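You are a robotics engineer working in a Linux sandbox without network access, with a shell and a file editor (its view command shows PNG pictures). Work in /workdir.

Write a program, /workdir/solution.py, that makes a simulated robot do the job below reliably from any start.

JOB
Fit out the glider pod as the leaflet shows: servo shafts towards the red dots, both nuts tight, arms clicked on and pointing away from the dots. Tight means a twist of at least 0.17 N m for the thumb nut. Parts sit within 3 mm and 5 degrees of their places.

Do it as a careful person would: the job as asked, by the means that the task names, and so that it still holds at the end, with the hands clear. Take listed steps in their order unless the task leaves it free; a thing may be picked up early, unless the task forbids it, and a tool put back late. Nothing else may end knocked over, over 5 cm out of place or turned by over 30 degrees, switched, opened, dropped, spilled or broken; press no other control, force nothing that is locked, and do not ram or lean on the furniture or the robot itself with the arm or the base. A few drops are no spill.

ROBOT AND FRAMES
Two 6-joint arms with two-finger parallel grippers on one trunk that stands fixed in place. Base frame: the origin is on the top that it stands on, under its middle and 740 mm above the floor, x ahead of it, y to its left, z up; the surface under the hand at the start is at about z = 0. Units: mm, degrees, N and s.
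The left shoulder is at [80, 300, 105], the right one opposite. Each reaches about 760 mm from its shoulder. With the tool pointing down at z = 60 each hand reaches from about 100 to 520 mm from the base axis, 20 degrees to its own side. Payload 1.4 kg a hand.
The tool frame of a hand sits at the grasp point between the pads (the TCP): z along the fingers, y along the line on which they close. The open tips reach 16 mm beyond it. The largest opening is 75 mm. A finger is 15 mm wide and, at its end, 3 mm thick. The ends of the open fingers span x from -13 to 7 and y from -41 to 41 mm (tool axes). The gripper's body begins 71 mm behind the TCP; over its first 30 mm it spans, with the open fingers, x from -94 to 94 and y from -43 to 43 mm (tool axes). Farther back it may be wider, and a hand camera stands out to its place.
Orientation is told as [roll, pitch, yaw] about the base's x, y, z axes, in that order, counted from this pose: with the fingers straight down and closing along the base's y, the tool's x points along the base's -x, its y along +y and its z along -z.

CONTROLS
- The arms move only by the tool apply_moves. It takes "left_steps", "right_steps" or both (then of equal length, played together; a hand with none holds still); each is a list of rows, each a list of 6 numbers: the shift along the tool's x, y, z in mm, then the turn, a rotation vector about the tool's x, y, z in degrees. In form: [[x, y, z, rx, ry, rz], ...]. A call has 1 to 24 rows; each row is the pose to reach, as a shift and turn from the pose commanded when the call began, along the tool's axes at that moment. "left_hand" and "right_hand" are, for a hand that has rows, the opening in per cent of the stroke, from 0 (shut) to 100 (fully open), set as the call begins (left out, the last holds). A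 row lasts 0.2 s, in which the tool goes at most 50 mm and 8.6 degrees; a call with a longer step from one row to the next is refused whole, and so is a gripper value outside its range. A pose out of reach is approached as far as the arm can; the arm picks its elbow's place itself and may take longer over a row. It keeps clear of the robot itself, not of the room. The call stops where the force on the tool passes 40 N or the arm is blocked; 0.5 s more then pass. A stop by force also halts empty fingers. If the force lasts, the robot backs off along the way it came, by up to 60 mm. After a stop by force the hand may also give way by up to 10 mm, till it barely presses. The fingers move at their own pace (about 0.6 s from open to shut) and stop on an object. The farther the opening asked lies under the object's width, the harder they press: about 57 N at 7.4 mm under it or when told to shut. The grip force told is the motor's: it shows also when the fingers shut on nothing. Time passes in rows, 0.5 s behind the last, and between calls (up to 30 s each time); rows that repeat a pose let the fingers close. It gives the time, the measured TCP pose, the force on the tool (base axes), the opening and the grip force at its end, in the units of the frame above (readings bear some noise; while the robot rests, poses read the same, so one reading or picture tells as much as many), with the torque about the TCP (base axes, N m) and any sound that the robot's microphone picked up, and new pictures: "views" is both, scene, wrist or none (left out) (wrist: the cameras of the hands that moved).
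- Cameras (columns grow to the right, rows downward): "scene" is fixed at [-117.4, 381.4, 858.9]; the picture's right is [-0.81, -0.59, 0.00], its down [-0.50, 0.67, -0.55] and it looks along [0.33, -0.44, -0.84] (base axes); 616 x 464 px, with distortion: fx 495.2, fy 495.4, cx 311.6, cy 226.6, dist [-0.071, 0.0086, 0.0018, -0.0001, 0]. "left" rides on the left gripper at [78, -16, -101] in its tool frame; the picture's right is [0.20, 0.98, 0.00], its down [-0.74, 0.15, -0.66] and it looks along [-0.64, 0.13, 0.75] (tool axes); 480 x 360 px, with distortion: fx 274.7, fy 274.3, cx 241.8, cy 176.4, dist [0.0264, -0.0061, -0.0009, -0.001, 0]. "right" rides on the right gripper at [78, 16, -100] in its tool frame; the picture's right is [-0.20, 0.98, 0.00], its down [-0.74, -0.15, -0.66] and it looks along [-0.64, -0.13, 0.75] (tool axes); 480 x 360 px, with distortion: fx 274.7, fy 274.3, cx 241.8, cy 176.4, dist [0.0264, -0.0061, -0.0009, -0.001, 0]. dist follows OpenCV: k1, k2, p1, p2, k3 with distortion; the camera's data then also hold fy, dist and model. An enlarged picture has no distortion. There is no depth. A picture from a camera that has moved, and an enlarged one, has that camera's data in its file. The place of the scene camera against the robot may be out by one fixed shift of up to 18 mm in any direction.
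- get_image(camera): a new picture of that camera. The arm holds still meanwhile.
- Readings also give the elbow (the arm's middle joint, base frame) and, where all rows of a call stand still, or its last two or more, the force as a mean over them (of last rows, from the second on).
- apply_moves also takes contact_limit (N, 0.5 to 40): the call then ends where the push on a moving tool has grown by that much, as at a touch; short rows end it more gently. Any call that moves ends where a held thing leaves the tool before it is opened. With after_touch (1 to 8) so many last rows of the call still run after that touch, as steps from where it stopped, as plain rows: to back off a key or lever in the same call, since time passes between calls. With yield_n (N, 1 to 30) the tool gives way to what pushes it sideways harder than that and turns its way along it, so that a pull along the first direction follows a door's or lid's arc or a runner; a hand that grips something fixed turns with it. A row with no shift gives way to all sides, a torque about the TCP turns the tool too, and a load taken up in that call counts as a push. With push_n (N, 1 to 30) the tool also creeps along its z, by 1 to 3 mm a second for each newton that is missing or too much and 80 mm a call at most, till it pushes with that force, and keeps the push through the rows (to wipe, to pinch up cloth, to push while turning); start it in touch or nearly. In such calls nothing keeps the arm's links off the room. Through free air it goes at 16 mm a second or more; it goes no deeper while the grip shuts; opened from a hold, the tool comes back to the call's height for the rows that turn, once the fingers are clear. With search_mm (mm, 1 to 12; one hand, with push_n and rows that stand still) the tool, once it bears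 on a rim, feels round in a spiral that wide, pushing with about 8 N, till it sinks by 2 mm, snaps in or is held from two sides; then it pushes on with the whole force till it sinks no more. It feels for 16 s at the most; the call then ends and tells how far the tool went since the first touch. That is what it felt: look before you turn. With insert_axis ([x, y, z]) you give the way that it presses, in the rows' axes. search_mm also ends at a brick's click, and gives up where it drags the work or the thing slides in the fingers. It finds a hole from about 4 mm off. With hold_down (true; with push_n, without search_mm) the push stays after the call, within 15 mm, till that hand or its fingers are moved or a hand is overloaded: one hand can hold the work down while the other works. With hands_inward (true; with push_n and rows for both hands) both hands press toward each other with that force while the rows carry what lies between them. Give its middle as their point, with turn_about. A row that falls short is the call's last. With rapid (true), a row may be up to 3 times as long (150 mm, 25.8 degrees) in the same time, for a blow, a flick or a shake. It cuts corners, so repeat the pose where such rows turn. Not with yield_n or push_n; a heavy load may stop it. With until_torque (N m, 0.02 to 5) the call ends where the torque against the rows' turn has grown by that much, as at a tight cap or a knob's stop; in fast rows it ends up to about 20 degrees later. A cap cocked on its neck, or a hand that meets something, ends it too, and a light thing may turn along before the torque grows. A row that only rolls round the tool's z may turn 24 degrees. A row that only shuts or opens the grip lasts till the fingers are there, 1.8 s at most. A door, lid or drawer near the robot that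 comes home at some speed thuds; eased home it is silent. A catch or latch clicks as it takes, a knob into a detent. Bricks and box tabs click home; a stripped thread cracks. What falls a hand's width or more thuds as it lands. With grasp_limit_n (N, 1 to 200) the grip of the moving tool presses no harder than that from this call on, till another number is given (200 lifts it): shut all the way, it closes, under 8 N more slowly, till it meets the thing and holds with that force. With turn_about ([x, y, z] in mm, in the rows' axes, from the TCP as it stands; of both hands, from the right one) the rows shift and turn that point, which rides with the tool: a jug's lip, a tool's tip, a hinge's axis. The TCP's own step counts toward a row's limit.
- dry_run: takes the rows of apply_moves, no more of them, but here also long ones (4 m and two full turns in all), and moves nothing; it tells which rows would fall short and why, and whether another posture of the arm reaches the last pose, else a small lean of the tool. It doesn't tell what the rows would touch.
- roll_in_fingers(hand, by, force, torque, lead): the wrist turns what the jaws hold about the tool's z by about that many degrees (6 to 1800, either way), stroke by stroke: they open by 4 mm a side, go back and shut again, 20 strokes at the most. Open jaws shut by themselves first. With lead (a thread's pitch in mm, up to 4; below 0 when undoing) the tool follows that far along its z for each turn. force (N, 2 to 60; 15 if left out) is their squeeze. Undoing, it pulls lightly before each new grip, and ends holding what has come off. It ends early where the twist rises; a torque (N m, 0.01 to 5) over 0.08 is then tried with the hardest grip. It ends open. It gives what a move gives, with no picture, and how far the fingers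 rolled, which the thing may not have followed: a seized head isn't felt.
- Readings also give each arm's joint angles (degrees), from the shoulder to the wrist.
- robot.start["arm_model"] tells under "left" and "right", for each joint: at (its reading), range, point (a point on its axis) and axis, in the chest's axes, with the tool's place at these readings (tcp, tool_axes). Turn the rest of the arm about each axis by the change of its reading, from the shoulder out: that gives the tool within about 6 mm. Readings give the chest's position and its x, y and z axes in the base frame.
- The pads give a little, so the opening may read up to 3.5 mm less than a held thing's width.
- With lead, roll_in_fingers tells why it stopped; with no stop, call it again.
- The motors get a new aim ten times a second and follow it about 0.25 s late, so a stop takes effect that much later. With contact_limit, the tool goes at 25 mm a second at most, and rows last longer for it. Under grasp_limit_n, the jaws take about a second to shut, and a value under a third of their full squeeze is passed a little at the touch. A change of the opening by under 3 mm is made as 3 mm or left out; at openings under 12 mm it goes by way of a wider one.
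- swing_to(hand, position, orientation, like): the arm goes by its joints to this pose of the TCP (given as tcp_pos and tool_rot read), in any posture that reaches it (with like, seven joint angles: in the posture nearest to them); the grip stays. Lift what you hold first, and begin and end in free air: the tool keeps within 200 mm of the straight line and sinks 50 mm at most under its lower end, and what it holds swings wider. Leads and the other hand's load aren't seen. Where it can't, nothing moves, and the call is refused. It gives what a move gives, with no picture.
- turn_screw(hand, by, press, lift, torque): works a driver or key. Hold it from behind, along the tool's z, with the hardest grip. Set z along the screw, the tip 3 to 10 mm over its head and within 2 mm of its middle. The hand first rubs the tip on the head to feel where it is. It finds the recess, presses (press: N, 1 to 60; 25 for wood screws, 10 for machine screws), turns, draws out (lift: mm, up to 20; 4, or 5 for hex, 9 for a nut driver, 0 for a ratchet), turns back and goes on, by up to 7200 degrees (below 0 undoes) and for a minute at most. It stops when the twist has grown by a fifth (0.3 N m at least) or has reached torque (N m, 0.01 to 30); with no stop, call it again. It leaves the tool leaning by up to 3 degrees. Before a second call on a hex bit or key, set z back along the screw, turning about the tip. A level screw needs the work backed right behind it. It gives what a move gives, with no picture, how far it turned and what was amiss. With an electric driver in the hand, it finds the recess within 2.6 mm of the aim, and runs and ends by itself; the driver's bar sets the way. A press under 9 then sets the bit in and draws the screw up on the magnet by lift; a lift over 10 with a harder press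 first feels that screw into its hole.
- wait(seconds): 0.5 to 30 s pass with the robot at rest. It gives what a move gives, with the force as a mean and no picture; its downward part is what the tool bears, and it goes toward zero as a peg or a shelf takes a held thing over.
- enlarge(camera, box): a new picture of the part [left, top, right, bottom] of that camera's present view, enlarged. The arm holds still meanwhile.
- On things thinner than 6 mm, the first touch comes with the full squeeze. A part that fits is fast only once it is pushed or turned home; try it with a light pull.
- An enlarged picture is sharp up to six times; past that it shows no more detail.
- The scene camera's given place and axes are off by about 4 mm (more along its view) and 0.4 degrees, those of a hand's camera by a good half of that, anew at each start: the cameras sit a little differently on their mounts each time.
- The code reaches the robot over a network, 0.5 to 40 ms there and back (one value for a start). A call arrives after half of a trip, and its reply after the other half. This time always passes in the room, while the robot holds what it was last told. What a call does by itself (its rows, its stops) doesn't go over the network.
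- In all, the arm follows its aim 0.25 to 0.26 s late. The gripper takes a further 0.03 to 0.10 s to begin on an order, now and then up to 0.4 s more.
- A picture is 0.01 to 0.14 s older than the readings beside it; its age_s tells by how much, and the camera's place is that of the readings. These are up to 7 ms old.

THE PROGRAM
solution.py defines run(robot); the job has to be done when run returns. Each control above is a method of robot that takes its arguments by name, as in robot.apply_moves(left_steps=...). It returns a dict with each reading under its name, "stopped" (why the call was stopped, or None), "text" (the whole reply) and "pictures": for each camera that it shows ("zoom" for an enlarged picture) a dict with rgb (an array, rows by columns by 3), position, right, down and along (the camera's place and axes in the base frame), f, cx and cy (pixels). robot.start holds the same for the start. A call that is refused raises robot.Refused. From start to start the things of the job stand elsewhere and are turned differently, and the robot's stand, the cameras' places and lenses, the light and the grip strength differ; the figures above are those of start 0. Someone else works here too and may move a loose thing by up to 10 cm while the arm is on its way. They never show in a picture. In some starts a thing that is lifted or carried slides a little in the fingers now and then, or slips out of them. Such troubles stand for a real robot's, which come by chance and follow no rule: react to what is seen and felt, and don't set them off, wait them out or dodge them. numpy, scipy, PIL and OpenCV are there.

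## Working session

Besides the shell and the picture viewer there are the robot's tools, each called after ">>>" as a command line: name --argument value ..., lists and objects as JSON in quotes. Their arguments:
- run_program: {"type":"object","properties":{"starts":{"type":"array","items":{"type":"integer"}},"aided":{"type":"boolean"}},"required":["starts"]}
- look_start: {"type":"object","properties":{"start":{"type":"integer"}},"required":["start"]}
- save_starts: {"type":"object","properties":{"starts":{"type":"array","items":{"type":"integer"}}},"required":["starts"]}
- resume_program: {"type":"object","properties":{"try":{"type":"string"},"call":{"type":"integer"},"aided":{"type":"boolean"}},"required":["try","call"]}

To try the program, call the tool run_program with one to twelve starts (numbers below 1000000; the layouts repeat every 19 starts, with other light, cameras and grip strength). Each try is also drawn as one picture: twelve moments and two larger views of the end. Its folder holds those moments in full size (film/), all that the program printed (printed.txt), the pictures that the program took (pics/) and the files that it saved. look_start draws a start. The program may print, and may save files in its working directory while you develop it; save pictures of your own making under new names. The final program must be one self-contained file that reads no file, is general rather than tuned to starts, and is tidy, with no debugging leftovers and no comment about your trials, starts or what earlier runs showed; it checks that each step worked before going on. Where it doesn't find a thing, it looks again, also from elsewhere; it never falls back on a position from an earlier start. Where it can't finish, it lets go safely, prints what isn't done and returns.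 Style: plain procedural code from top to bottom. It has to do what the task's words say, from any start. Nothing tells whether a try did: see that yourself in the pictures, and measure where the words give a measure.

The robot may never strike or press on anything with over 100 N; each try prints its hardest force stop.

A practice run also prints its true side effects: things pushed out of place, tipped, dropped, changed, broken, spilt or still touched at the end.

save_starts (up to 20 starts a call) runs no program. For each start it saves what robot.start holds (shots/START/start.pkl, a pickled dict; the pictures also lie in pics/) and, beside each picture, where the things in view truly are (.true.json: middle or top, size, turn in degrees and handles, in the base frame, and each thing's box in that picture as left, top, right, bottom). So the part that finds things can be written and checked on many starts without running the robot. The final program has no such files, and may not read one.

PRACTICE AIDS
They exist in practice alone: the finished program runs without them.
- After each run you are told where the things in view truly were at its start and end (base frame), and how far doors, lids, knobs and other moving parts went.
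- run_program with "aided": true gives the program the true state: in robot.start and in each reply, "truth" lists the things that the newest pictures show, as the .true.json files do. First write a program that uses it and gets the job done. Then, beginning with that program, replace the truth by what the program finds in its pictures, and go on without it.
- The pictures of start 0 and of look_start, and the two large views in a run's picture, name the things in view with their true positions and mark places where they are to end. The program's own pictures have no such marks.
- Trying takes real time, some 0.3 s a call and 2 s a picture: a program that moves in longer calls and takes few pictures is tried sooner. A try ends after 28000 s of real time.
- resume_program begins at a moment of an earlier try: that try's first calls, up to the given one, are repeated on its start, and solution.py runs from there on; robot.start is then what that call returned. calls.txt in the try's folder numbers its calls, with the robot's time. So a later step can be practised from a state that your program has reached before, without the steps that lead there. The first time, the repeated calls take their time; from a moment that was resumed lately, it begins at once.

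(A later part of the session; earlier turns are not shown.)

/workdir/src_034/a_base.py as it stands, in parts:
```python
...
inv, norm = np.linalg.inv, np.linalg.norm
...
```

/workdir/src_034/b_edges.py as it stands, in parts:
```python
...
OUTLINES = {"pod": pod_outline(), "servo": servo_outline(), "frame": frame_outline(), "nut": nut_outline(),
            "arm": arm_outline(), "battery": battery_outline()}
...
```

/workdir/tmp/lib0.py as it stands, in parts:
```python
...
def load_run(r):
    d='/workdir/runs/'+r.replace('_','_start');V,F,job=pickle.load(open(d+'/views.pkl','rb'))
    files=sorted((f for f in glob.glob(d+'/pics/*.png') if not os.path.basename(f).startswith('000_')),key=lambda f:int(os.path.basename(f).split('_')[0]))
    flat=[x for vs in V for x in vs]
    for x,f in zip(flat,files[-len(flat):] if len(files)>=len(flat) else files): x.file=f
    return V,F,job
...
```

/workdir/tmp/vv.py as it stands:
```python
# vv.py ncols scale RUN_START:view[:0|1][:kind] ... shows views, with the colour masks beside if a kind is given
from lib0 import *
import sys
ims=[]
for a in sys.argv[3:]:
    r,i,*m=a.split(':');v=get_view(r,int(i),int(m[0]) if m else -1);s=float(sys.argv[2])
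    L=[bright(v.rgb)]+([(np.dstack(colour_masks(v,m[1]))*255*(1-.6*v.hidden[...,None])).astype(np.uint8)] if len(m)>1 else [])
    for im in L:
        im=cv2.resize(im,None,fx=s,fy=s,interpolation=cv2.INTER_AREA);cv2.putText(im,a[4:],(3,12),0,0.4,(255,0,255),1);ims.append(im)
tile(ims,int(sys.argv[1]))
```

```bash
cd /workdir; python tmp/sm.py 038 700; grep -n -A75 "WAY.*frame" runs/038_start209/log.txt | cut -c1-190 | head -120
```

```text
200 The pod is fitted out. ::  |s#120L  |s#179L/24 g  |s#239L relay  |s#284L/12  |f#330R g  |n#468R  |n#620R relay  |n#732L g  |a#903R  |a#965R/12  |a#1027R/12  |b#1097L
201 The pod is fitted out. ::  |s#119L g  |s#162L  |s#202L re  |f#273L g g  |n#328R  |n#466L g  |a#636R/12  |a#696L/24 g  |a#753L/24 g  |b#800L
202 The pod is fitted out. ::  |s#130L  |s#177L  |s#225L/-24 relay  |s#279L  |f#315L/12  |n#473L STOP(#491 the held thing left the tool; the commanded pose)  |n#528R g  |n#670R/50 relay  |n#725R/-34 relay  |n#887L g  |a#1045R/12  |a#1096R/12  |a#1150L/12 g g  |b#1202L/24 PICK!  |b#1242L/34 g g IN_PLACE!  |b#1332L
203 The pod is fitted out. ::  |s#123L  |s#175L/24  |s#228L relay  |s#282L  |f#330R  |n#373R  |n#528R relay  |n#637L g  |a#789R  |a#847R  |a#908R/12  |b#979L/-12
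204 The pod is fitted out. ::  |s#141L  |s#192R  |s#234L  |f#282R  |n#421R PICK!  |n#525R PICK!  |n#623R PICK!  |n#719R  |n#860L/12 relay PICK!  |n#894R relay PICK!  |n#929R relay PICK!  |n#969R/-12 relay  |n#997L g  |a#1169R  |a#1233R  |a#1282R  |b#1331L/12
205 The pod is fitted out. ::  |s#121L/24  |s#159R/-24  |s#198R/12  |f#247R  |n#296R  |n#445R g  |a#621R  |a#677R  |a#736R/-12  |b#789L
206 The pod is fitted out. ::  |s#123R/12 g STOP(#144 the held thing left the tool; the commanded pose)  |s#183L/24  |s#230L/12 relay  |s#296R  |s#336L/25 relay  |s#388R/34 relay  |s#456R  |f#492R  |n#601R  |n#746R g g  |a#907R  |a#970R  |a#1021R  |b#1080L
207 Stopped: no nut is to be found within reach. Not fitted: nut (1), arm (3), battery (1). ::  |s#140L  |s#201L  |s#241L relay  |s#270L  |f#319R  |n#410R survey survey survey survey survey survey
208 The pod is fitted out. ::  |s#123L/12  |s#162L  |s#208L/12 relay  |s#236L g  |f#278R  |n#447R  |n#664R relay  |n#784L g  |a#945R  |a#1003R  |a#1054R  |b#1115R/24
209 The pod is fitted out. ::  |s#121L  |s#159L  |s#210R/12  |f#248R  |n#423R PICK! LEANT#430 LEANT#431 LEANT#436 LEANT#437 LEANT#441  |n#572R PICK!  |n#592R PICK!  |n#694R survey survey  |n#866R relay  |n#894L g  |a#1044R  |a#1096R  |a#1146R  |b#1212L
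210 The pod is fitted out. ::  |s#123L/12  |s#171L  |s#208L relay  |s#236L  |f#287R g  |n#403R  |n#536R/12 relay  |n#564L PICK!  |n#607L g  |a#770R g g  |a#832R  |a#887R/12  |b#948L
211 The pod is fitted out. ::  |s#123R g  |s#174L STOP(#191 the held thing left the tool; the commanded pose)  |s#229L relay g  |s#290R  |s#341L relay  |s#388L/-25 relay STOP(#400 the held thing left the tool; the commanded pose)  |s#432L relay  |s#480L relay  |s#528L/42 relay  |s#581L  |f#617R  |n#730R  |n#881R relay  |n#909L g  |a#1082R  |a#1140R survey survey  |a#1240R  |b#1298L/12
116:WAY #248 frame right 56 0 True [310.27 -79.61  16.8 ] 91.40 
117-    v60 find_again sh 0.99 162 [-0.7   0.24 -0.33  0.    0.03 -0.25]
118-    v60 find_again sh 0.99 162 [-0.69  0.24 -0.35  0.    0.03 -0.25]
119-    v60 find_again sh 0.99 162 [ 0.12  0.03 -0.37  0.    0.03  0.06]
120-    v60 find_again sh 0.98 161 [ 0.15  0.03 -0.37  0.    0.03  0.07]
121-    v60 find_again sh 0.98 161 [-0.06  0.07  0.04  0.    0.03  0.04]
122-    v60 find_again sh 0.98 161 [-0.01  0.06 -0.02  0.    0.03  0.05]
123-  #254 near True [ 45.6  20.2  98.2  59.   87.9 -46.9] [ 0.56  0.14 -2.56  0.3  -0.35 -0.25] F [1.7 2.5 1.9] M [-0.02  0.03 -0.02] w 74.90 0.10 t 305.80
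124-    v61 find_again sh 0.99 194 [-0.23  0.35  0.05 -0.    0.01 -0.01]
125-    v61 find_again sh 0.98 193 [-0.23  0.35  0.05 -0.    0.01 -0.01]
126-    v61 find_again sh 0.99 193 [ 0.02  0.01 -0.03 -0.    0.01  0.01]
127-    v61 find_again sh 0.99 193 [ 0.01  0.02 -0.01 -0.    0.01  0.  ]
128-    v61 find_again sh 0.99 193 [ 0.    0.03  0.01 -0.    0.01 -0.01]
129-    v61 find_again sh 0.32 62 [-0.18 -0.03  0.52 -0.    0.    0.06]
130-    shut dz -1.20 [-0.43  0.38  1.3 ] 54.70
131-    v62 find_held sh 0.92 146 [-0.28  0.01 -0.03  0.21  0.    0.14]
132-    v62 find_held sh 0.92 146 [-0.28  0.   -0.03  0.2   0.    0.14]
133-    v62 find_held sh 0.91 144 [-0.27  0.04 -6.01  0.22 -0.01  0.14]
134-  #264 pick True  F [-0.1  0.  -1.2] M [0.03 0.04 0.  ] w 54.70 56.80 t 312.40
135-  low 30 30 30 57 57 67 72 82 87 87 87 87 86 86
136-    v63 find_held sh 0.93 147 [ 0.03  0.    0.08 -0.34  0.02 -0.03]
137-    v63 find_held sh 0.92 146 [ 0.03 -0.    0.07 -0.37  0.02 -0.03]
138-    v63 find_held sh 0.91 144 [-0.01  0.   -5.89 -0.35 -0.   -0.03]
139-    v63 relocate sh 0.86 244 [ 0.55  0.78 -0.84 -0.18 -0.26 -0.  ]
140-    v64 find_held sh 0.88 139 [-0.11 -0.07  0.12  0.34 -0.04  0.01]
141-    v64 find_held sh 0.89 140 [-0.12 -0.07  0.13  0.37 -0.03  0.01]
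142-    v64 find_held sh 0.86 137 [-0.16 -0.1  -5.84  0.37 -0.06  0.  ]
143-    v64 relocate sh 0.84 116 [ 0.47 -1.17  0.46  0.22  0.14  0.23]
144-    v65 find_held sh 0.91 144 [ 0.04  0.03 -0.11 -0.12  0.06  0.01]
145-    v65 find_held sh 0.93 147 [ 0.03  0.03 -0.1  -0.14  0.04 -0.01]
146-    v65 find_held sh 0.91 143 [-0.01  0.05 -6.11 -0.14  0.04 -0.  ]
147-    v65 relocate sh 0.85 99 [-0.1   0.41  0.23 -0.11 -0.03 -0.08]
148-    v66 find_held sh 0.92 145 [ 0.04  0.02 -0.11 -0.11  0.08  0.01]
149-    v66 find_held sh 0.92 145 [ 0.03  0.01 -0.1  -0.12  0.08  0.01]
150-    v66 find_held sh 0.89 142 [ 0.07  0.06 -6.12 -0.1   0.08  0.01]
151-    v66 relocate sh 0.92 188 [ 0.26 -0.1  -0.11 -0.03  0.04  0.  ]
152-  #282 lined True [-0.44  0.3   1.75  0.33  0.36  0.02] F [-1.1 -1.4  0.5] M [ 0.   -0.01 -0.01] w 54.70 56.70 t 325.60
153-  #286 enter True [ 0.12  0.56  1.55  0.22  0.44 -0.08] F [-0.8  0.5  0.7] M [ 0.03 -0.03 -0.01] w 54.70 57.10 t 331.00
154-    v67 relocate sh 0.92 317 [ 1.2  -0.1  -1.3  -0.03  0.21  0.08]
155-    v67 in_place sh 0.93 142 [ 0.17  0.01  0.31  0.13  0.07 -0.2 ]
156-  in_place True [ 0.17  0.01  0.31  0.13  0.07 -0.2 ]
157-CK 291
158-WAY #423 nut right 24 0 True [ 226.27 -361.71    1.  ] 73.26 
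159-    v68 find_again sh 0.43 38 [-0.4  -2.14 -1.79 -0.    0.    0.  ]
160-    v68 find_again sh 0.42 37 [-0.28 -2.19 -2.16 -0.    0.    0.  ]
161-  #428 pick False  F [1.4 0.4 0.9] M [-0.01  0.04  0.  ] w 54.70 57.40 t 390.30
162-  #430 apply_moves   the right upper arm leant on something, up to 14 N
163-  #431 apply_moves   the right upper arm leant on something, up to 25 N
164-  #436 apply_moves   the right upper arm leant on something, up to 8 N
165-  #437 wait   the right upper arm leant on something, up to 7 N
166-  #441 apply_moves   the right upper arm leant on something, up to 19 N
167-    lie search 3 nut (0, 90, 0) sh 0.00 at [ 223. -376.   12.]
168-  around [('battery', 233, 288, 2), ('nut', 411, -294, -6), ('arm', 191, -242, 17), ('arm', 296, -239, 16), ('arm', 244, -240, 17), ('nut', 229, -362, -2)]
169-CK 444
170-WAY #572 nut right 24 0 True [ 228.54 -361.65   -2.29] 52.53 
171-    v72 find_again sh 0.22 19 [ 0.02 -0.12  0.15  0.    0.    0.  ]
172-    v72 find_again sh 0.22 19 [ 0.05 -0.16  0.05  0.   -0.    0.  ]
173-  #576 pick False  F [-0.3 -0.8  0.1] M [0.01 0.   0.05] w 55.10 57.60 t 462.40
174-    lie search 3 nut (0, 90, 0) sh -0.00 at [ 222. -374.   12.]
175-  around [('battery', 233, 288, 2), ('nut', 411, -294, -6), ('arm', 191, -242, 17), ('arm', 296, -239, 16), ('arm', 244, -240, 17)]
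176-CK 592
177-WAY #592 nut right 24 0 True [ 410.82 -293.68   -5.58] 177.47 
178-    v76 find_again sh 0.24 21 [ 5.37  3.69 -3.41  0.    0.    0.  ]
179-    v76 find_again sh 0.25 22 [ 5.37  3.71 -3.37  0.    0.    0.  ]
180-  #597 pick False  F [-1.8 -0.5 -0.8] M [ 0.06 -0.02  0.04] w 55.10 57.20 t 491.60
181-    lie search 1 nut (0, 90, 0) sh 0.96 at [ 236. -353.   12.]
182-    lie examine 3 nut up sh 0.99 at [ 228. -364.    0.]
183-    v80 examine sh 0.75 99 [-0.43  0.79  2.84  0.    0.    0.04]
184-    v80 examine sh 0.76 100 [ 0.43 -0.8   2.85 -0.   -0.    0.04]
185-    lie search 3 nut (0, 90, 0) sh -0.00 at [ 416. -299.   12.]
186-    lie search 3 nut (0, 90, 0) sh -0.00 at [ 416. -299.   12.]
187-  around [('battery', 233, 288, 2), ('arm', 191, -242, 17), ('arm', 295, -239, 16), ('arm', 244, -240, 17), ('nut', 227, -364, 3)]
188-CK 628
189-WAY #694 nut right 24 0 True [ 227.2  -364.24    2.85] -111.96 
190-    v83 find_again sh 0.82 72 [-0.02 -0.02  0.96  0.   -0.   -0.  ]
191-    v83 find_again sh 0.81 71 [-0.06 -0.04  1.05  0.   -0.   -0.  ]
```

```bash
cd /workdir && sed -n '286,300p;420,432p' runs/038_start209/calls.txt | cut -c1-260; cd tmp;  OMP_NUM_THREADS=1 python vv.py 4 0.7 038_209:66:0 038_209:67:0 038_209:67:1 038_209:68:0
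```

```text
286 331.0 s apply_moves
287 331.9 s apply_moves
288 333.2 s apply_moves
289 334.2 s wait
290 334.2 s get_image
291 334.2 s enlarge
292 335.6 s apply_moves
293 335.6 s dry_run
294 336.3 s apply_moves
295 336.3 s dry_run
296 337.0 s apply_moves
297 337.0 s dry_run
298 337.7 s apply_moves
299 337.8 s dry_run
300 338.5 s apply_moves
420 382.7 s apply_moves
421 382.7 s dry_run
422 383.4 s apply_moves
423 383.4 s dry_run
424 385.4 s apply_moves
425 389.3 s apply_moves
426 390.3 s wait
427 390.3 s get_image
428 390.3 s enlarge
429 390.4 s dry_run
430 395.8 s apply_moves
431 398.6 s apply_moves
432 399.7 s wait
```

View /workdir/tmp/a.png

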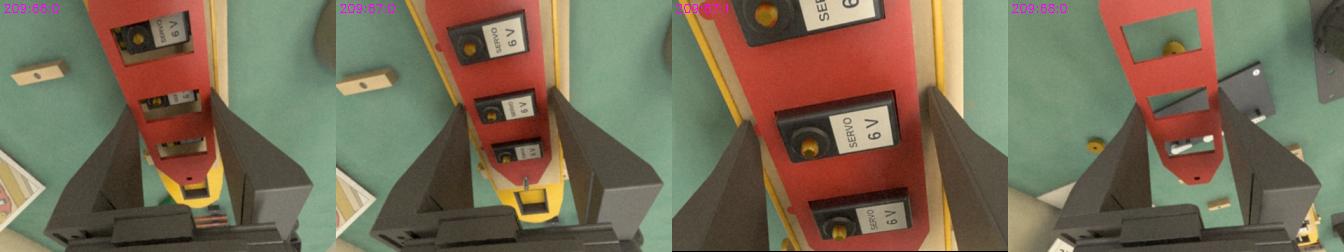

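```bash
cd /workdir/tmp && cat > t3.py <<'EOF'
from lib0 import *
V,F,job=load_run('038_209')
h=job.hands[1]
for i in (61,62,66,67):
    v=V[i][0];print(i,v.read[:3,3],(v.camera@inv(h.mount))[:3,3])
for r in ('038_200','038_201','038_203','038_205'):
    V,F,job=load_run(r)
    for f in F:
        if f['who']=='in_place' and len(f['outline'])==len(OUTLINES['frame']):
            v=V[f['view']][0];h=job.hands[v.hand=='right'];print(r,(v.camera@inv(h.mount))[:3,3],f['pose'][:3,3])
EOF
python t3.py; grep -c "" ../runs/038_start209/calls.txt; sed -n 1,3p ../runs/038_start209/calls.txt; grep -n "finger_sections" -A10 ../src/b_edges.py | head -30
```

```text
61 [313.9 -77.9  46.6] [309.79 -81.18  45.84]
62 [313.2 -77.8  43.3] [309.17 -81.11  42.66]
66 [181.8   8.8  95.3] [178.6    3.11  91.93]
67 [181.9   8.9  77.2] [178.86   3.14  73.85]
038_200 [280.75  35.34  84.38] [280.37  31.76  58.77]
038_201 [286.81 108.09  85.  ] [287.1  108.91  59.22]
038_203 [284.5   57.22  82.13] [285.8   56.5   58.11]
038_205 [184.1  -40.75  73.43] [184.03 -40.22  59.15]
1256
1 1.5 s apply_moves
2 2.5 s wait
3 2.5 s get_image
70:def finger_sections(width, side):
71-    """The corners of a finger's cross-sections from its tip up, in the tool frame."""
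72-    return np.array([[(x, side * (width / 2 + y), z) for x in (6.5, rear) for y in (0, thick)]
73-                     for z, rear, thick in ((15, -5.5, 3), (2, -17, 5.5), (-12, -29, 8), (-25, -42, 13), (-42, -62, 24),
74-                                            (-52, -94, 30), (-72, -94, 30))])
75-
76-
77-def pod_outline():
78-    rows = [polygon(box_corners(0, BAY, 18.4, 30), DECK, DARK, gap=5),
79-            polygon(box_corners(0, 2.5, 35, 112.5), DECK, BLUE, gap=8)]
80-    for y in POCKETS:
```

```bash
cd /workdir && cat > solution.py <<'EOF'
def run(robot):
    def p(tag,r): print(tag,r['right_tcp_pos'],r['right_tool_rot'],r['right_ft_force'],r['right_moment'],r['right_gripper_width'],r['right_joint angles'],r.get('stopped'),[l for l in r.get('text','').split('\n') if 'reach' in l or 'short' in l])
    p('start',robot.start)
    p('open',robot.apply_moves(right_steps=[[0]*6],right_hand=68/0.75))
    for k in range(3):
        p('rise',robot.apply_moves(right_steps=[[0,0,-5.25*(i+1),0,0,0] for i in range(4)]))
        p('wait',robot.wait(seconds=0.5))
EOF
```

```text
(no output)
```

>>> resume_program --try "038_start209" --call 286

```text
start 209: the program ran to its end; ended at 339 s after 7 calls; force stops 0; side effects: none; picture: runs/039_start209/film.png
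truly, at the start (base frame, mm): standard servo middle [398.0, -132.0, 23.0], turned -71.0 degrees; standard servo middle [324.0, 120.0, 23.0], turned 137.0 degrees; clamp frame middle [314.0, -85.0, 18.0], turned -90.0 degrees; receiver battery middle [245.0, 281.0, 15.0], turned -135.0 degrees; servo arm middle [182.0, -243.0, 21.0], turned -90.0 degrees; servo arm middle [234.0, -243.0, 21.0], turned -90.0 degrees; servo arm middle [286.0, -243.0, 21.0], turned -90.0 degrees; thumb nut middle [404.0, -300.0, 7.0], turned 134.0 degrees; thumb nut middle [226.0, -365.0, 7.0], turned -72.0 degrees; top spar middle [294.0, 343.0, 15.0], turned 0.0 degrees; top spar middle [294.0, 374.0, 15.0], turned 0.0 degrees; trailing edge strip middle [294.0, 405.0, 18.0], turned 0.0 degrees; leading edge strip middle [294.0, 436.0, 20.0], turned 0.0 degrees; slotted spar middle [294.0, 467.0, 19.0], turned 0.0 degrees; slotted spar middle [294.0, 498.0, 19.0], turned 0.0 degrees; glider leaflet middle [543.0, -30.0, 133.0], turned -90.0 degrees
truly, at the end (base frame, mm): standard servo middle [185.0, 45.0, 53.0], turned -90.0 degrees; standard servo middle [185.0, -45.0, 53.0], turned -90.0 degrees; standard servo middle [185.0, 0.0, 53.0], turned -90.0 degrees; clamp frame middle [185.0, 0.0, 61.0], turned -90.0 degrees; receiver battery middle [245.0, 281.0, 15.0], turned -135.0 degrees; servo arm middle [182.0, -243.0, 21.0], turned -90.0 degrees; servo arm middle [234.0, -243.0, 21.0], turned -90.0 degrees; thumb nut middle [226.0, -365.0, 7.0], turned -72.0 degrees; top spar middle [294.0, 374.0, 15.0], turned 0.0 degrees; trailing edge strip middle [294.0, 405.0, 18.0], turned 0.0 degrees; top spar middle [294.0, 343.0, 15.0], turned 0.0 degrees; leading edge strip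 middle [294.0, 436.0, 20.0], turned 0.0 degrees; slotted spar middle [294.0, 467.0, 19.0], turned 0.0 degrees; slotted spar middle [294.0, 498.0, 19.0], turned 0.0 degrees; locating rod middle [401.0, 625.0, 23.0], turned -90.0 degrees; glider leaflet middle [543.0, -30.0, 133.0], turned -90.0 degrees
start [181.2, 9.9, 75.9] [1.4, -3.0, 92.1] [0.4, -1.0, 1.7] [-0.01, -0.04, 0.01] 54.7 [70.2, 20.9, 0.0, 90.5, 66.3, 87.6, -21.9] None []
open [181.3, 10.1, 76.2] [1.3, -3.1, 92.1] [-0.1, 0.8, 1.7] [0.06, -0.11, 0.01] 64.2 [70.3, 20.8, 0.0, 90.6, 66.2, 87.7, -21.8] None []
rise [182.1, 9.0, 77.3] [1.4, -2.1, 92.0] [-5.6, -8.8, -13.6] [0.36, -0.77, 0.04] 64.2 [70.2, 21.4, 0.0, 89.6, 67.5, 87.9, -21.8] None []
wait [182.0, 9.1, 77.3] [1.4, -2.1, 92.0] [-3.6, -7.0, -12.3] [0.32, -0.56, 0.04] 64.2 [70.2, 21.4, 0.0, 89.6, 67.5, 87.9, -21.8] None []
rise [182.1, 10.5, 120.4] [0.9, -4.3, 92.1] [-1.3, -1.7, 0.1] [0.04, -0.01, -0.03] 68.0 [70.2, 19.3, 0.0, 82.4, 74.7, 87.6, -21.9] None []
wait [182.0, 10.0, 120.3] [1.0, -4.1, 92.1] [-0.1, -0.8, 0.3] [0.03, -0.01, 0.0] 68.0 [70.1, 19.3, 0.0, 82.4, 74.9, 87.6, -21.9] None []
rise [182.3, 6.1, 137.6] [1.3, -3.2, 92.1] [-1.1, -2.1, -1.4] [0.01, -0.02, -0.01] 68.0 [69.9, 19.7, 0.0, 78.0, 79.8, 87.6, -22.2] None []
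wait [182.3, 6.2, 137.6] [1.3, -3.2, 92.1] [-0.9, -1.5, -0.5] [0.02, 0.02, 0.0] 68.0 [69.9, 19.7, 0.0, 78.1, 79.7, 87.6, -22.2] None []
```

```bash
cd /workdir && grep -n "stock" runs/038_start207/log.txt | cut -c1-400; tail -32 runs/038_start207/log.txt | cut -c1-220; ls runs/038_start207/ck*; grep -n "stock" runs/032_start112/log.txt runs/025_start112/log.txt | cut -c1-400;  grep -n "WAY" runs/032_start112/log.txt
```

```text
5:stock [('pod', 185, 3), ('servo', 250, 300), ('servo', 316, 127), ('battery', 286, 217), ('servo', 257, 114), ('nut', 123, -195), ('nut', 137, -362), ('arm', 198, -242), ('arm', 250, -241), ('frame', 317, -80), ('arm', 303, -240)]
    twist 1 0.04 23.00
    twist 1 0.07 23.80
    twist 1 0.09 23.00
  #540 apply_moves STOP stopped in row 3 (right hand): the torque grew by the amount asked; the commanded pose is now the measured one stopped in row 3 (right hand): the torque grew by the amount asked; the commanded pos
    twist 3 0.14 23.80
    twist 3 0.15 23.60
    twist 3 0.15 23.60
    twist 3 0.10 23.50
    twist 3 0.00 23.10
    twist 3 0.12 23.00
    twist 3 0.18 22.80
    twist 3 0.25 22.80
    twist 3 0.23 22.80
    twist 3 0.26 22.80
    twist 3 0.29 22.80
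    twist 3 0.30 22.80
    twist 3 0.33 22.80
    twist 3 0.37 23.00
  screw True
    v86 relocate sh 0.89 247 [ 0.45 -0.8  -0.32 -0.49 -0.12  0.12]
    v86 in_place sh 0.82 72 [ 0.11 -0.04 -0.3   0.01  0.02  0.  ]
  in_place True [ 0.11 -0.04 -0.3   0.01  0.02  0.  ]
CK 559
  survey left
  survey right
  survey left
  survey right
  survey left
    lie search 1 nut (0, 180, 0) sh 0.00 at [443. 479.  13.]
    lie search 4 nut (0, 35, 0) sh 0.00 at [170. 220.   3.]
  survey right
END 776
runs/038_start207/ck_121.pkl
runs/038_start207/ck_182.pkl
runs/038_start207/ck_241.pkl
runs/038_start207/ck_319.pkl
runs/038_start207/ck_374.pkl
runs/038_start207/ck_559.pkl
runs/025_start112/log.txt:5:stock [('pod', 185, 3), ('servo', 318, 129), ('battery', 285, 218), ('servo', 250, 298), ('servo', 257, 114), ('nut', 125, -201), ('nut', 138, -358), ('arm', 250, -240), ('arm', 199, -242), ('frame', 317, -80), ('arm', 303, -239)]
1:WAY #944 nut right 24 -37 False [ 135.8  -356.46    1.  ] 109.49
31:WAY #989 nut left 24 0 True [295.35 -99.83  -2.  ] 138.73
```

```bash
cd /workdir && ls && wc -l src/* && cat build.sh dev.sh
```

```text
__pycache__
build.sh
dev.sh
pics
runs
shots
solution.py
src
src_020
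src_022
src_025
src_032
src_034
start0
tmp
   176 src/a_base.py
   134 src/b_edges.py
   209 src/c_vision.py
   146 src/c_wshapes.py
   225 src/d_motion.py
   294 src/e_find.py
   335 src/f_handle.py
   172 src/g_fit.py
    90 src/h_main.py
    44 src/x_dev.py
    35 src/x_drop.py
    32 src/x_drop2.py
    39 src/x_drop3.py
    20 src/x_dry.py
    70 src/x_exp.py
    30 src/x_pos.py
     1 src/x_res.py
    13 src/x_sw.py
    16 src/x_t1.py
  2081 total
#!/bin/bash
# build.sh [extra dev files]: concatenates the sources into solution.py
cd /workdir
cat src/[a-h]_*.py "$@" > solution.py && python -m py_compile solution.py && wc -l solution.py
#!/bin/bash
# dev.sh [RUN CALL]: builds the logging version, optionally resuming from a checkpoint
cd /workdir
if [ -n "$1" ]; then echo "RESUME=('$1',$2)" > src/x_res.py; else echo "RESUME=None" > src/x_res.py; fi
./build.sh src/x_dev.py src/x_exp.py src/x_res.py; date
```

```bash
cd /workdir && cat src/f_handle.py
```

```text
# ---------------------------------------------------------------- choosing a grip

# For each kind: the tool's turn on it, its width there, the fingertips' height on it and how little that grip is liked.
GRIPS = {
    "servo": [(0, 20, 29.5, 0), (180, 20, 29.5, 1), (90, 54, 20, 3), (270, 54, 20, 3)],
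    "frame": [(0, 56, -1, 0), (180, 56, -1, 0)],
    "nut": [(turn, 24, 4.5, 0) for turn in range(0, 360, 20)],
    "arm": [(0, 11.6, 3.5, 0), (180, 11.6, 3.5, 4)],
    "battery": [(0, 29, 19, 0), (180, 29, 19, 0), (90, 52, 19, 3), (270, 52, 19, 3)],
}
# For a tumbled thing's x, y and z axes: the point between pads that close along it, and its width there.
PINCHES = {
    "servo": [((0, 0, 28), 54), ((0, 0, 22), 20), ((-3, 0, 19.5), 39)],
    "nut": [((0, 0, 9.2), 24), ((0, 0, 9.2), 24), ((0, 0, 6.5), 13)],
    "arm": [((-10.5, 0, 8), 33), ((0, 0, 5), 11.6), ((0, 0, 5), 10)],
    "battery": [((0, 0, 14.5), 52), ((0, 0, 14.5), 29), ((0, 0, 14.5), 29)],
}
COUNTS = {"servo": 3, "frame": 1, "nut": 2, "arm": 3, "battery": 1}
HEIGHTS = {"servo": 46, "frame": 4, "nut": 13, "arm": 10, "battery": 29}
DEPTHS = {"servo": 27, "frame": 17, "nut": 12.5, "arm": 4.5, "battery": 16}   # from the first touch to its place
SHUT = 3   # under this opening the fingers are empty
FLAT = ("nut", "arm", "battery")   # one view can't tell their depth from their tilt: both are kept unless they have slid
TURNS = {"servo": [0], "frame": [0, 180], "nut": range(0, 360, 20), "arm": [0], "battery": [0, 180]}


def goals(pod):
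    """The leaflet's steps: each part's kind and its pose on the pod."""
    steps = [("servo", shifted(0, y, DECK - 27.1)) for y in POCKETS] + [("frame", shifted(z=DECK + 2.2, rz=90))]
    steps += [("nut", shifted(0, y, DECK + 6.1)) for y in STUDS] + [("arm", shifted(10.1, y, DECK + 14.5)) for y in POCKETS]
    return [(kind, pod @ pose) for kind, pose in steps + [("battery", shifted(0, BAY, DECK - 16, rz=90))]]


def grips_for(kind):
    grips = []
    for turn, width, height, cost in GRIPS[kind]:
        for lean in [0, 12, -12, 24, -24, 34] + [-37] * (kind == "nut"):
            pose = shifted(z=height + 0.08 * abs(lean), rz=turn) @ shifted(ry=-lean) @ shifted(z=15) @ DOWN
            grips.append(SimpleNamespace(pose=pose, turn=turn, lean=lean, width=width, opening=min(75, width + 20),
                                         over=HEIGHTS[kind] - height + 8, play=2, cost=cost + abs(lean) / 5))
    return sorted(grips, key=lambda grip: grip.cost)


def tumbled_grips(kind, lie):
    """The grips that close along a level axis of a tumbled thing, with the pads' lowest corner under it."""
    pose, grips = at_rest(kind, lie.turn), []
    top = carried(pose, np.vstack(SHAPES[kind]))[:, 2].max()
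    for axis, (point, width) in zip(pose[:3, :3].T, PINCHES[kind]):
        x, y, z = carried(pose, point)
        tips, heading = max(0.8, z - 7), round(np.degrees(np.arctan2(axis[1], axis[0])))
        for turn in (heading - 90, heading + 90) if abs(axis[2]) < 0.1 else ():
            for lean in (0, 15, -15, 25, -25, 34, -34, 42, 50):
                tool = shifted(x, y, tips, rz=turn) @ shifted(ry=-lean) @ DOWN @ shifted(-np.clip(lean / 6, -4.4, 4.4), 0, -15)
                grips.append(SimpleNamespace(pose=inv(pose) @ tool, turn=turn, lean=lean, width=width, opening=min(75, width + 18),
                                             over=top - tips + 8, play=7, cost=abs(lean) / 10 + width / 20))
    return grips


def reaches(hand, tool, lift, margin):
    return solve(hand, raised(tool, lift), margin) is not None and solve(hand, tool, margin + 1) is not None


def allowed(job, hand, tool, grip):
    """Tells whether the robot would take the open fingers down to this pose and a little past it, with its other arm out of the way."""
    if min(norm(tool[:2, 3] - place) for place in [(0, 0)] + [one.points[0, :2] for one in job.hands]) > 240:
        return True
    park_other(job, hand)
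    if abs(hand.width - grip.opening) > 3:
        stand(job, hand, 1, grip.opening)
    over, near, end = lifted(hand, tool), solve(hand, raised(tool, grip.over), 0), solve(hand, shifted(-2, 0, -2) @ tool, 0)
    return all(joints is not None for joints in (over, near, end)) and passable(
        job, hand, [*np.linspace(hand.joints, over, 7)[1:], *np.linspace(over, near, 4)[1:], end])


def pick_cost(job, hand, thing, pose, grip, margin=2.5, most=np.inf):
    """How awkward it is to take the thing at this pose with this grip; infinite where it can't be done, or passes the most."""
    tool, points = pose @ grip.pose, hand_points(grip.opening)
    points, rear = carried(tool, points), carried(tool, points[points[:, 2] < -20])
    low = points[points[:, 2] < 10]
    clutter = max(0, 5 - on_map(job.free_distance, low).min()) if len(low) else 0
    cost = 0.5 * clutter + 0.6 * np.clip((on_map(job.wide_heights, rear) - rear[:, 2]).max(), 0, 10)
    if rear[:, 2].min() < 2 or cost > most or not reaches(hand, tool, grip.over, margin):
        return np.inf
    room = clearance(job, points, thing)
    cost += 0.8 * max(0, 10 - room)
    return grip.cost + cost if room > 1 and cost <= most and allowed(job, hand, tool, grip) else np.inf


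def fitting_pose(job, hand, thing, goal, grip, margin=2.5):
    """The goal, turned as the thing's shape allows, that this hand and grip reach best; or None."""
    if thing.kind == "nut" and grip.lean or thing.kind == "servo" and grip.width > 20:
        return None
    poses = [goal @ shifted(rz=turn) for turn in TURNS[thing.kind]]
    poses.sort(key=lambda pose: abs(wrapped(yaw_of(pose @ grip.pose @ DOWN) - bearing(hand, goal[:3, 3]))))
    tool = poses[0] @ grip.pose
    if reaches(hand, tool, max(DEPTHS[thing.kind] + 6, grip.over), margin) and clearance(job, carried(tool, BODY)) > 5:
        return poses[0]
    return None


def free_places(job, thing, middle):
    """Places on the table with room for the thing, the nearest to a middle first."""
    places = np.array([(x, y, 0) for x in range(90, 480, 15) for y in range(-420, 421, 15)], float)
    places = places[on_map(job.free_distance, places) > (27 if thing.kind in ("nut", "arm") else 37)]
    chosen = []
    for place in places[np.argsort(norm(places - middle, axis=1))]:
        if all(norm(place - other) > 40 for other in chosen) and clearance(job, place[None] + (0, 0, 10), thing) > 42:
            chosen.append(place)
    return chosen


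def ranked(job, thing, pose, grips, most=np.inf):
    """The cost, hand and grip of all that can take the thing at this pose, the best first; what has failed counts less."""
    holds = [(pick_cost(job, hand, thing, pose, grip, most=most) + 3 * job.tried.count((hand.name, grip.turn, grip.lean)), hand, grip)
             for hand in job.hands for grip in grips]
    return sorted((one for one in holds if one[0] < np.inf), key=lambda one: one[0])


def put_downs(job, thing, holds, turn, places):
    """The ways to take the thing by one of these holds and set it down at one of the places with this turn from upright."""
    resting = at_rest(thing.kind, turn)
    for place in places:
        for cost, hand, grip in holds:
            for roll in (0, 45, -45, 70, -70, 95, -95):
                pose = shifted(*place, rz=bearing(hand, place) + roll - yaw_of(resting @ grip.pose @ DOWN)) @ resting
                if pick_cost(job, hand, thing, pose, grip, 4, 2.9) < np.inf:
                    yield SimpleNamespace(thing=thing, hand=hand, grip=grip, pose=pose, final=False, cost=cost + 20)


def plan_turn(job, thing):
    """How to turn a tumbled thing toward upright; failing that, how to bring it where there is room, or the other hand gets it."""
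    grips, after = tumbled_grips(thing.kind, thing.lie), thing.lie.after
    turning = [grip for grip in grips if carried(at_rest(thing.kind, after) @ grip.pose, hand_points(75))[:, 2].min() > -1.5]
    places, passing = free_places(job, thing, thing.pose[:3, 3]), None
    spins = range(0, 360, 30) if thing.kind == "nut" and tilt_of(thing.pose) < 1 else [0]   # upside down, it is alike from all sides
    for pose in [thing.pose @ shifted(rz=spin) for spin in spins]:
        for way in put_downs(job, thing, ranked(job, thing, pose, turning, 3), after, places):
            thing.pose = pose
            return way
    holds = ranked(job, thing, thing.pose, grips)
    holds = [next(one for one in holds if one[1] is hand) for hand in job.hands if any(one[1] is hand for one in holds)]
    for way in put_downs(job, thing, holds, thing.lie.turn, places):
        if any(put_downs(job, thing, ranked(job, thing, way.pose, turning, 1.5), after, places)):
            return way
        if not passing and len(holds) == 1 and any(hand is not way.hand for _, hand, _ in ranked(job, thing, way.pose, grips, 1.5)):
            passing = way
    return passing


def plan(job, thing, goal):
    """How to take the thing: hand, grip and the pose to bring it to, which is the goal or a place to grip it anew."""
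    if thing.lie and thing.lie.after:
        return plan_turn(job, thing)
    grips = grips_for(thing.kind)
    holds = ranked(job, thing, thing.pose, grips)
    for cost, hand, grip in holds:
        pose = fitting_pose(job, hand, thing, goal, grip)
        if pose is not None:
            return SimpleNamespace(thing=thing, hand=hand, grip=grip, pose=pose, final=True, cost=cost)
    if thing.kind == "frame":
        return None
    fitting = [(hand, grip) for hand in job.hands for grip in grips
               if not grip.lean and fitting_pose(job, hand, thing, goal, grip, 4) is not None]
    places = free_places(job, thing, (thing.pose[:3, 3] + goal[:3, 3]) / 2 - (60, 0, 0))[:30]
    for way in put_downs(job, thing, holds[:3], (0, 0, 0), places):
        if any(pick_cost(job, hand, thing, way.pose, grip, 7, 3) < 3.5 for hand, grip in fitting):
            return way
    return None


# ---------------------------------------------------------------- picking up and putting down

def middle_of(thing):
    return carried(thing.pose, (0, 0, 0.7 * HEIGHTS[thing.kind]))


def find_tumbled(view, thing):
    """Corrects a tumbled thing's pose across the line of sight. Tells whether it is where it was thought to be."""
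    if not shows(view, middle_of(thing)):
        return True
    one = aligned(ballots_for([view], thing.kind)[0], thing.kind, thing.pose)
    if one.share < 0.4 or norm(one.pose[:3, 3] - thing.pose[:3, 3]) > 8:
        return False
    thing.pose = one.pose
    return True


def find_again(job, hand, thing):
    """Looks closely at a loose thing and corrects its pose. Tells whether it is where it was thought to be."""
    views = look(job, hand, middle_of(thing), 75 if thing.kind == "frame" else 38)
    if thing.lie:
        return find_tumbled(views[1], thing)
    guesses = [(thing.pose, 4), (thing.pose, 8)]
    for one in spot_anywhere(job, views[0], thing.kind):
        turn = yaw_of(inv(one.pose) @ thing.pose)
        if apart(one.pose, thing.pose) < 15 and (thing.kind == "nut" or abs(turn) < 15):
            guesses.append((levelled(one.pose) @ shifted(rz=turn if thing.kind == "nut" else 0), 2))
    fits = [fit(views, OUTLINES[thing.kind], guess, (5, 5, 4, 0.05, 0.05, 8), reach, solids_at(thing.kind, guess))
            for guess, reach in guesses]
    best = max(fits, key=lambda one: one.hits)
    if best.share > KNOWN[thing.kind] and best.hits > 0.5 * len(OUTLINES[thing.kind]):
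        thing.pose, thing.state, thing.score = settled(views[1], thing.kind, best.pose), "loose", np.inf
        return True
    forget(job, thing)
    return False


def find_held(hand, views):
    """Corrects how the held thing sits in the fingers, down which it may have slid. Tells whether it is there."""
    thing = hand.held
    views = [SimpleNamespace(**{**vars(view), "hidden": None}) for view in views]
    pivot = inv(thing.in_hand) @ shifted(z=10)
    tries = [(0, (3, 0.6, 3, 0.7, 4, 0.7), 2.5, 4)]
    if thing.kind in FLAT:
        tries = [(0, (1, 1, 0.02, 0.1, 0.05, 4), 2.5, 1.2), (0, (3, 1, 3, 0.3, 4, 4), 3, 4)]
    best, needed = None, KNOWN[thing.kind] - 0.16
    for sunk, spread, reach, shift in tries + [(sunk, (4, 1, 4, 1, 8, 4), 6, 20) for sunk in (0, 6)]:
        guess = raised(thing.pose, -sunk)
        one = fit(views, OUTLINES[thing.kind], guess, spread, reach, solids_at(thing.kind, guess), pivot)
        if one.share > needed and norm(one.pose[:3, 3] - thing.pose[:3, 3]) < shift:
            best, needed = one.pose, one.share + 0.2
    if best is not None:
        thing.pose, thing.in_hand = best, inv(true_tool(hand)) @ best
    return best is not None


def holding(hand, grip):
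    return grip.width - 5 < hand.width < grip.width + 3


def hover(job, hand, tool, grip):
    """Takes the other arm out of the way and this open hand high over a pose. Tells whether it got there."""
    park_other(job, hand)
    calibrate(hand)
    return travel(job, hand, lifted(hand, tool), grip.opening)


def come_near(job, hand, tool, grip):
    """Takes the fingers to just above what they are to grip at this pose. Tells whether they got there."""
    over = solve(hand, raised(tool, grip.over), 1)
    return over is not None and follow(job, hand, between(hand, hand.joints, over))


def grasp(job, hand, tool, grip):
    """Lowers the fingers to this pose and shuts them, anew if they end too high or too low. Tells whether they hold."""
    glide(job, hand, raised(tool, 5), 8)
    for _ in range(4):
        glide(job, hand, tool, 3)
        if norm(true_tool(hand)[:3, 3] - tool[:3, 3]) > grip.play + 3:
            break
        stand(job, hand, 1, 0)
        found = holding(hand, grip)
        if found and abs(true_tool(hand)[2, 3] - tool[2, 3]) < grip.play:
            return True
        stand(job, hand, 1, grip.opening)
        if not found:
            break
    rise(job, hand, grip.over + 6)
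    return False


def pick(job, way):
    """Takes the thing and lifts it a little. Tells whether the hand holds it."""
    thing, hand, grip = way.thing, way.hand, way.grip
    if not hover(job, hand, thing.pose @ grip.pose, grip):
        return False
    _, down, depth = carried(inv(true_tool(hand) @ hand.mount), middle_of(thing))
    if abs(down) < 0.52 * depth and not thing.lie and not find_again(job, hand, thing):
        return False
    for _ in range(3):
        if not come_near(job, hand, thing.pose @ grip.pose, grip) or not find_again(job, hand, thing):
            return False
        if apart(true_tool(hand), thing.pose @ grip.pose) < 3:
            break
    else:
        return False
    way.origin, tool = thing.pose, thing.pose @ grip.pose
    if not grasp(job, hand, tool, grip):
        return False
    strike_off(job, thing)
    thing.state, thing.in_hand, hand.held = "held", inv(true_tool(hand)) @ thing.pose, thing
    thing.in_hand[1, 3] = inv(grip.pose)[1, 3]   # the fingers have centred it
    if thing.lie and not thing.lie.after:
        thing.lie = None
    gripped_at = true_tool(hand)[2, 3]
    glide(job, hand, raised(tool, grip.over + 2), 6)
    if true_tool(hand)[2, 3] < gripped_at + 4:   # it is fast to something
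        let_go(job, hand, grip)
        return False
    return holding(hand, grip) and (bool(thing.lie) or find_held(hand, look(job, hand, middle_of(thing), 45)))


def let_go(job, hand, grip):
    """Opens the fingers and takes them up off the thing."""
    if hand.held:
        hand.held.state, hand.held = "loose", None
    stand(job, hand, 1, grip.width + 12)
    rise(job, hand, grip.over + 8)


def swing_down(job, hand):
    """Lets a servo arm that stands on its tip swing between lightly shut fingers, till its hub is on the table."""
    pose, path = hand.held.pose, [true_tool(hand)]
    hub, tip = carried(pose, [(0, 0, 5), (-27, 0, 8)])
    for angle in range(12, 73, 12):   # the hand leans less as it sinks
        shift = carried(turned_about(tip, angle * pose[:3, 1]), hub) - hub - (0, 0, 3)
        path.append(shifted(*shift) @ turned_about(hub, -0.4 * angle * pose[:3, 1]) @ path[0])
    stand(job, hand, 3, 0, grasp_limit_n=3)
    trace(job, hand, path, 3)
    stand(job, hand, 1, hand.width + 8, grasp_limit_n=200)


def put_down(job, way, pose):
    """Sets the held thing down at this pose, unless the hand lands on something first. Tells whether it is upright there."""
    thing, hand = way.thing, way.hand
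    if not travel(job, hand, solve(hand, raised(pose @ way.grip.pose, way.grip.over), 0.5)) or hand.width < SHUT:
        return False
    if not thing.lie:
        find_held(hand, look(job, hand, middle_of(thing), 45))
    tool = pose @ inv(thing.in_hand)
    if not glide(job, hand, raised(tool, 5), 6) and hand.width < SHUT:
        return False
    glide(job, hand, raised(tool, -4), 2)
    if true_tool(hand)[2, 3] > tool[2, 3] + 4 and pose is not way.origin:
        set_heights(job, np.maximum(job.heights, 5.0 * footprint(pose, np.full(3, 10))))   # this place isn't chosen again
        rise(job, hand, way.grip.over)
        return False
    if thing.kind == "arm" and pose[2, 0] > 0.9:
        swing_down(job, hand)
    let_go(job, hand, way.grip)
    if thing.lie:
        return False
    thing.pose = levelled(thing.pose)
    return find_again(job, hand, thing)
```

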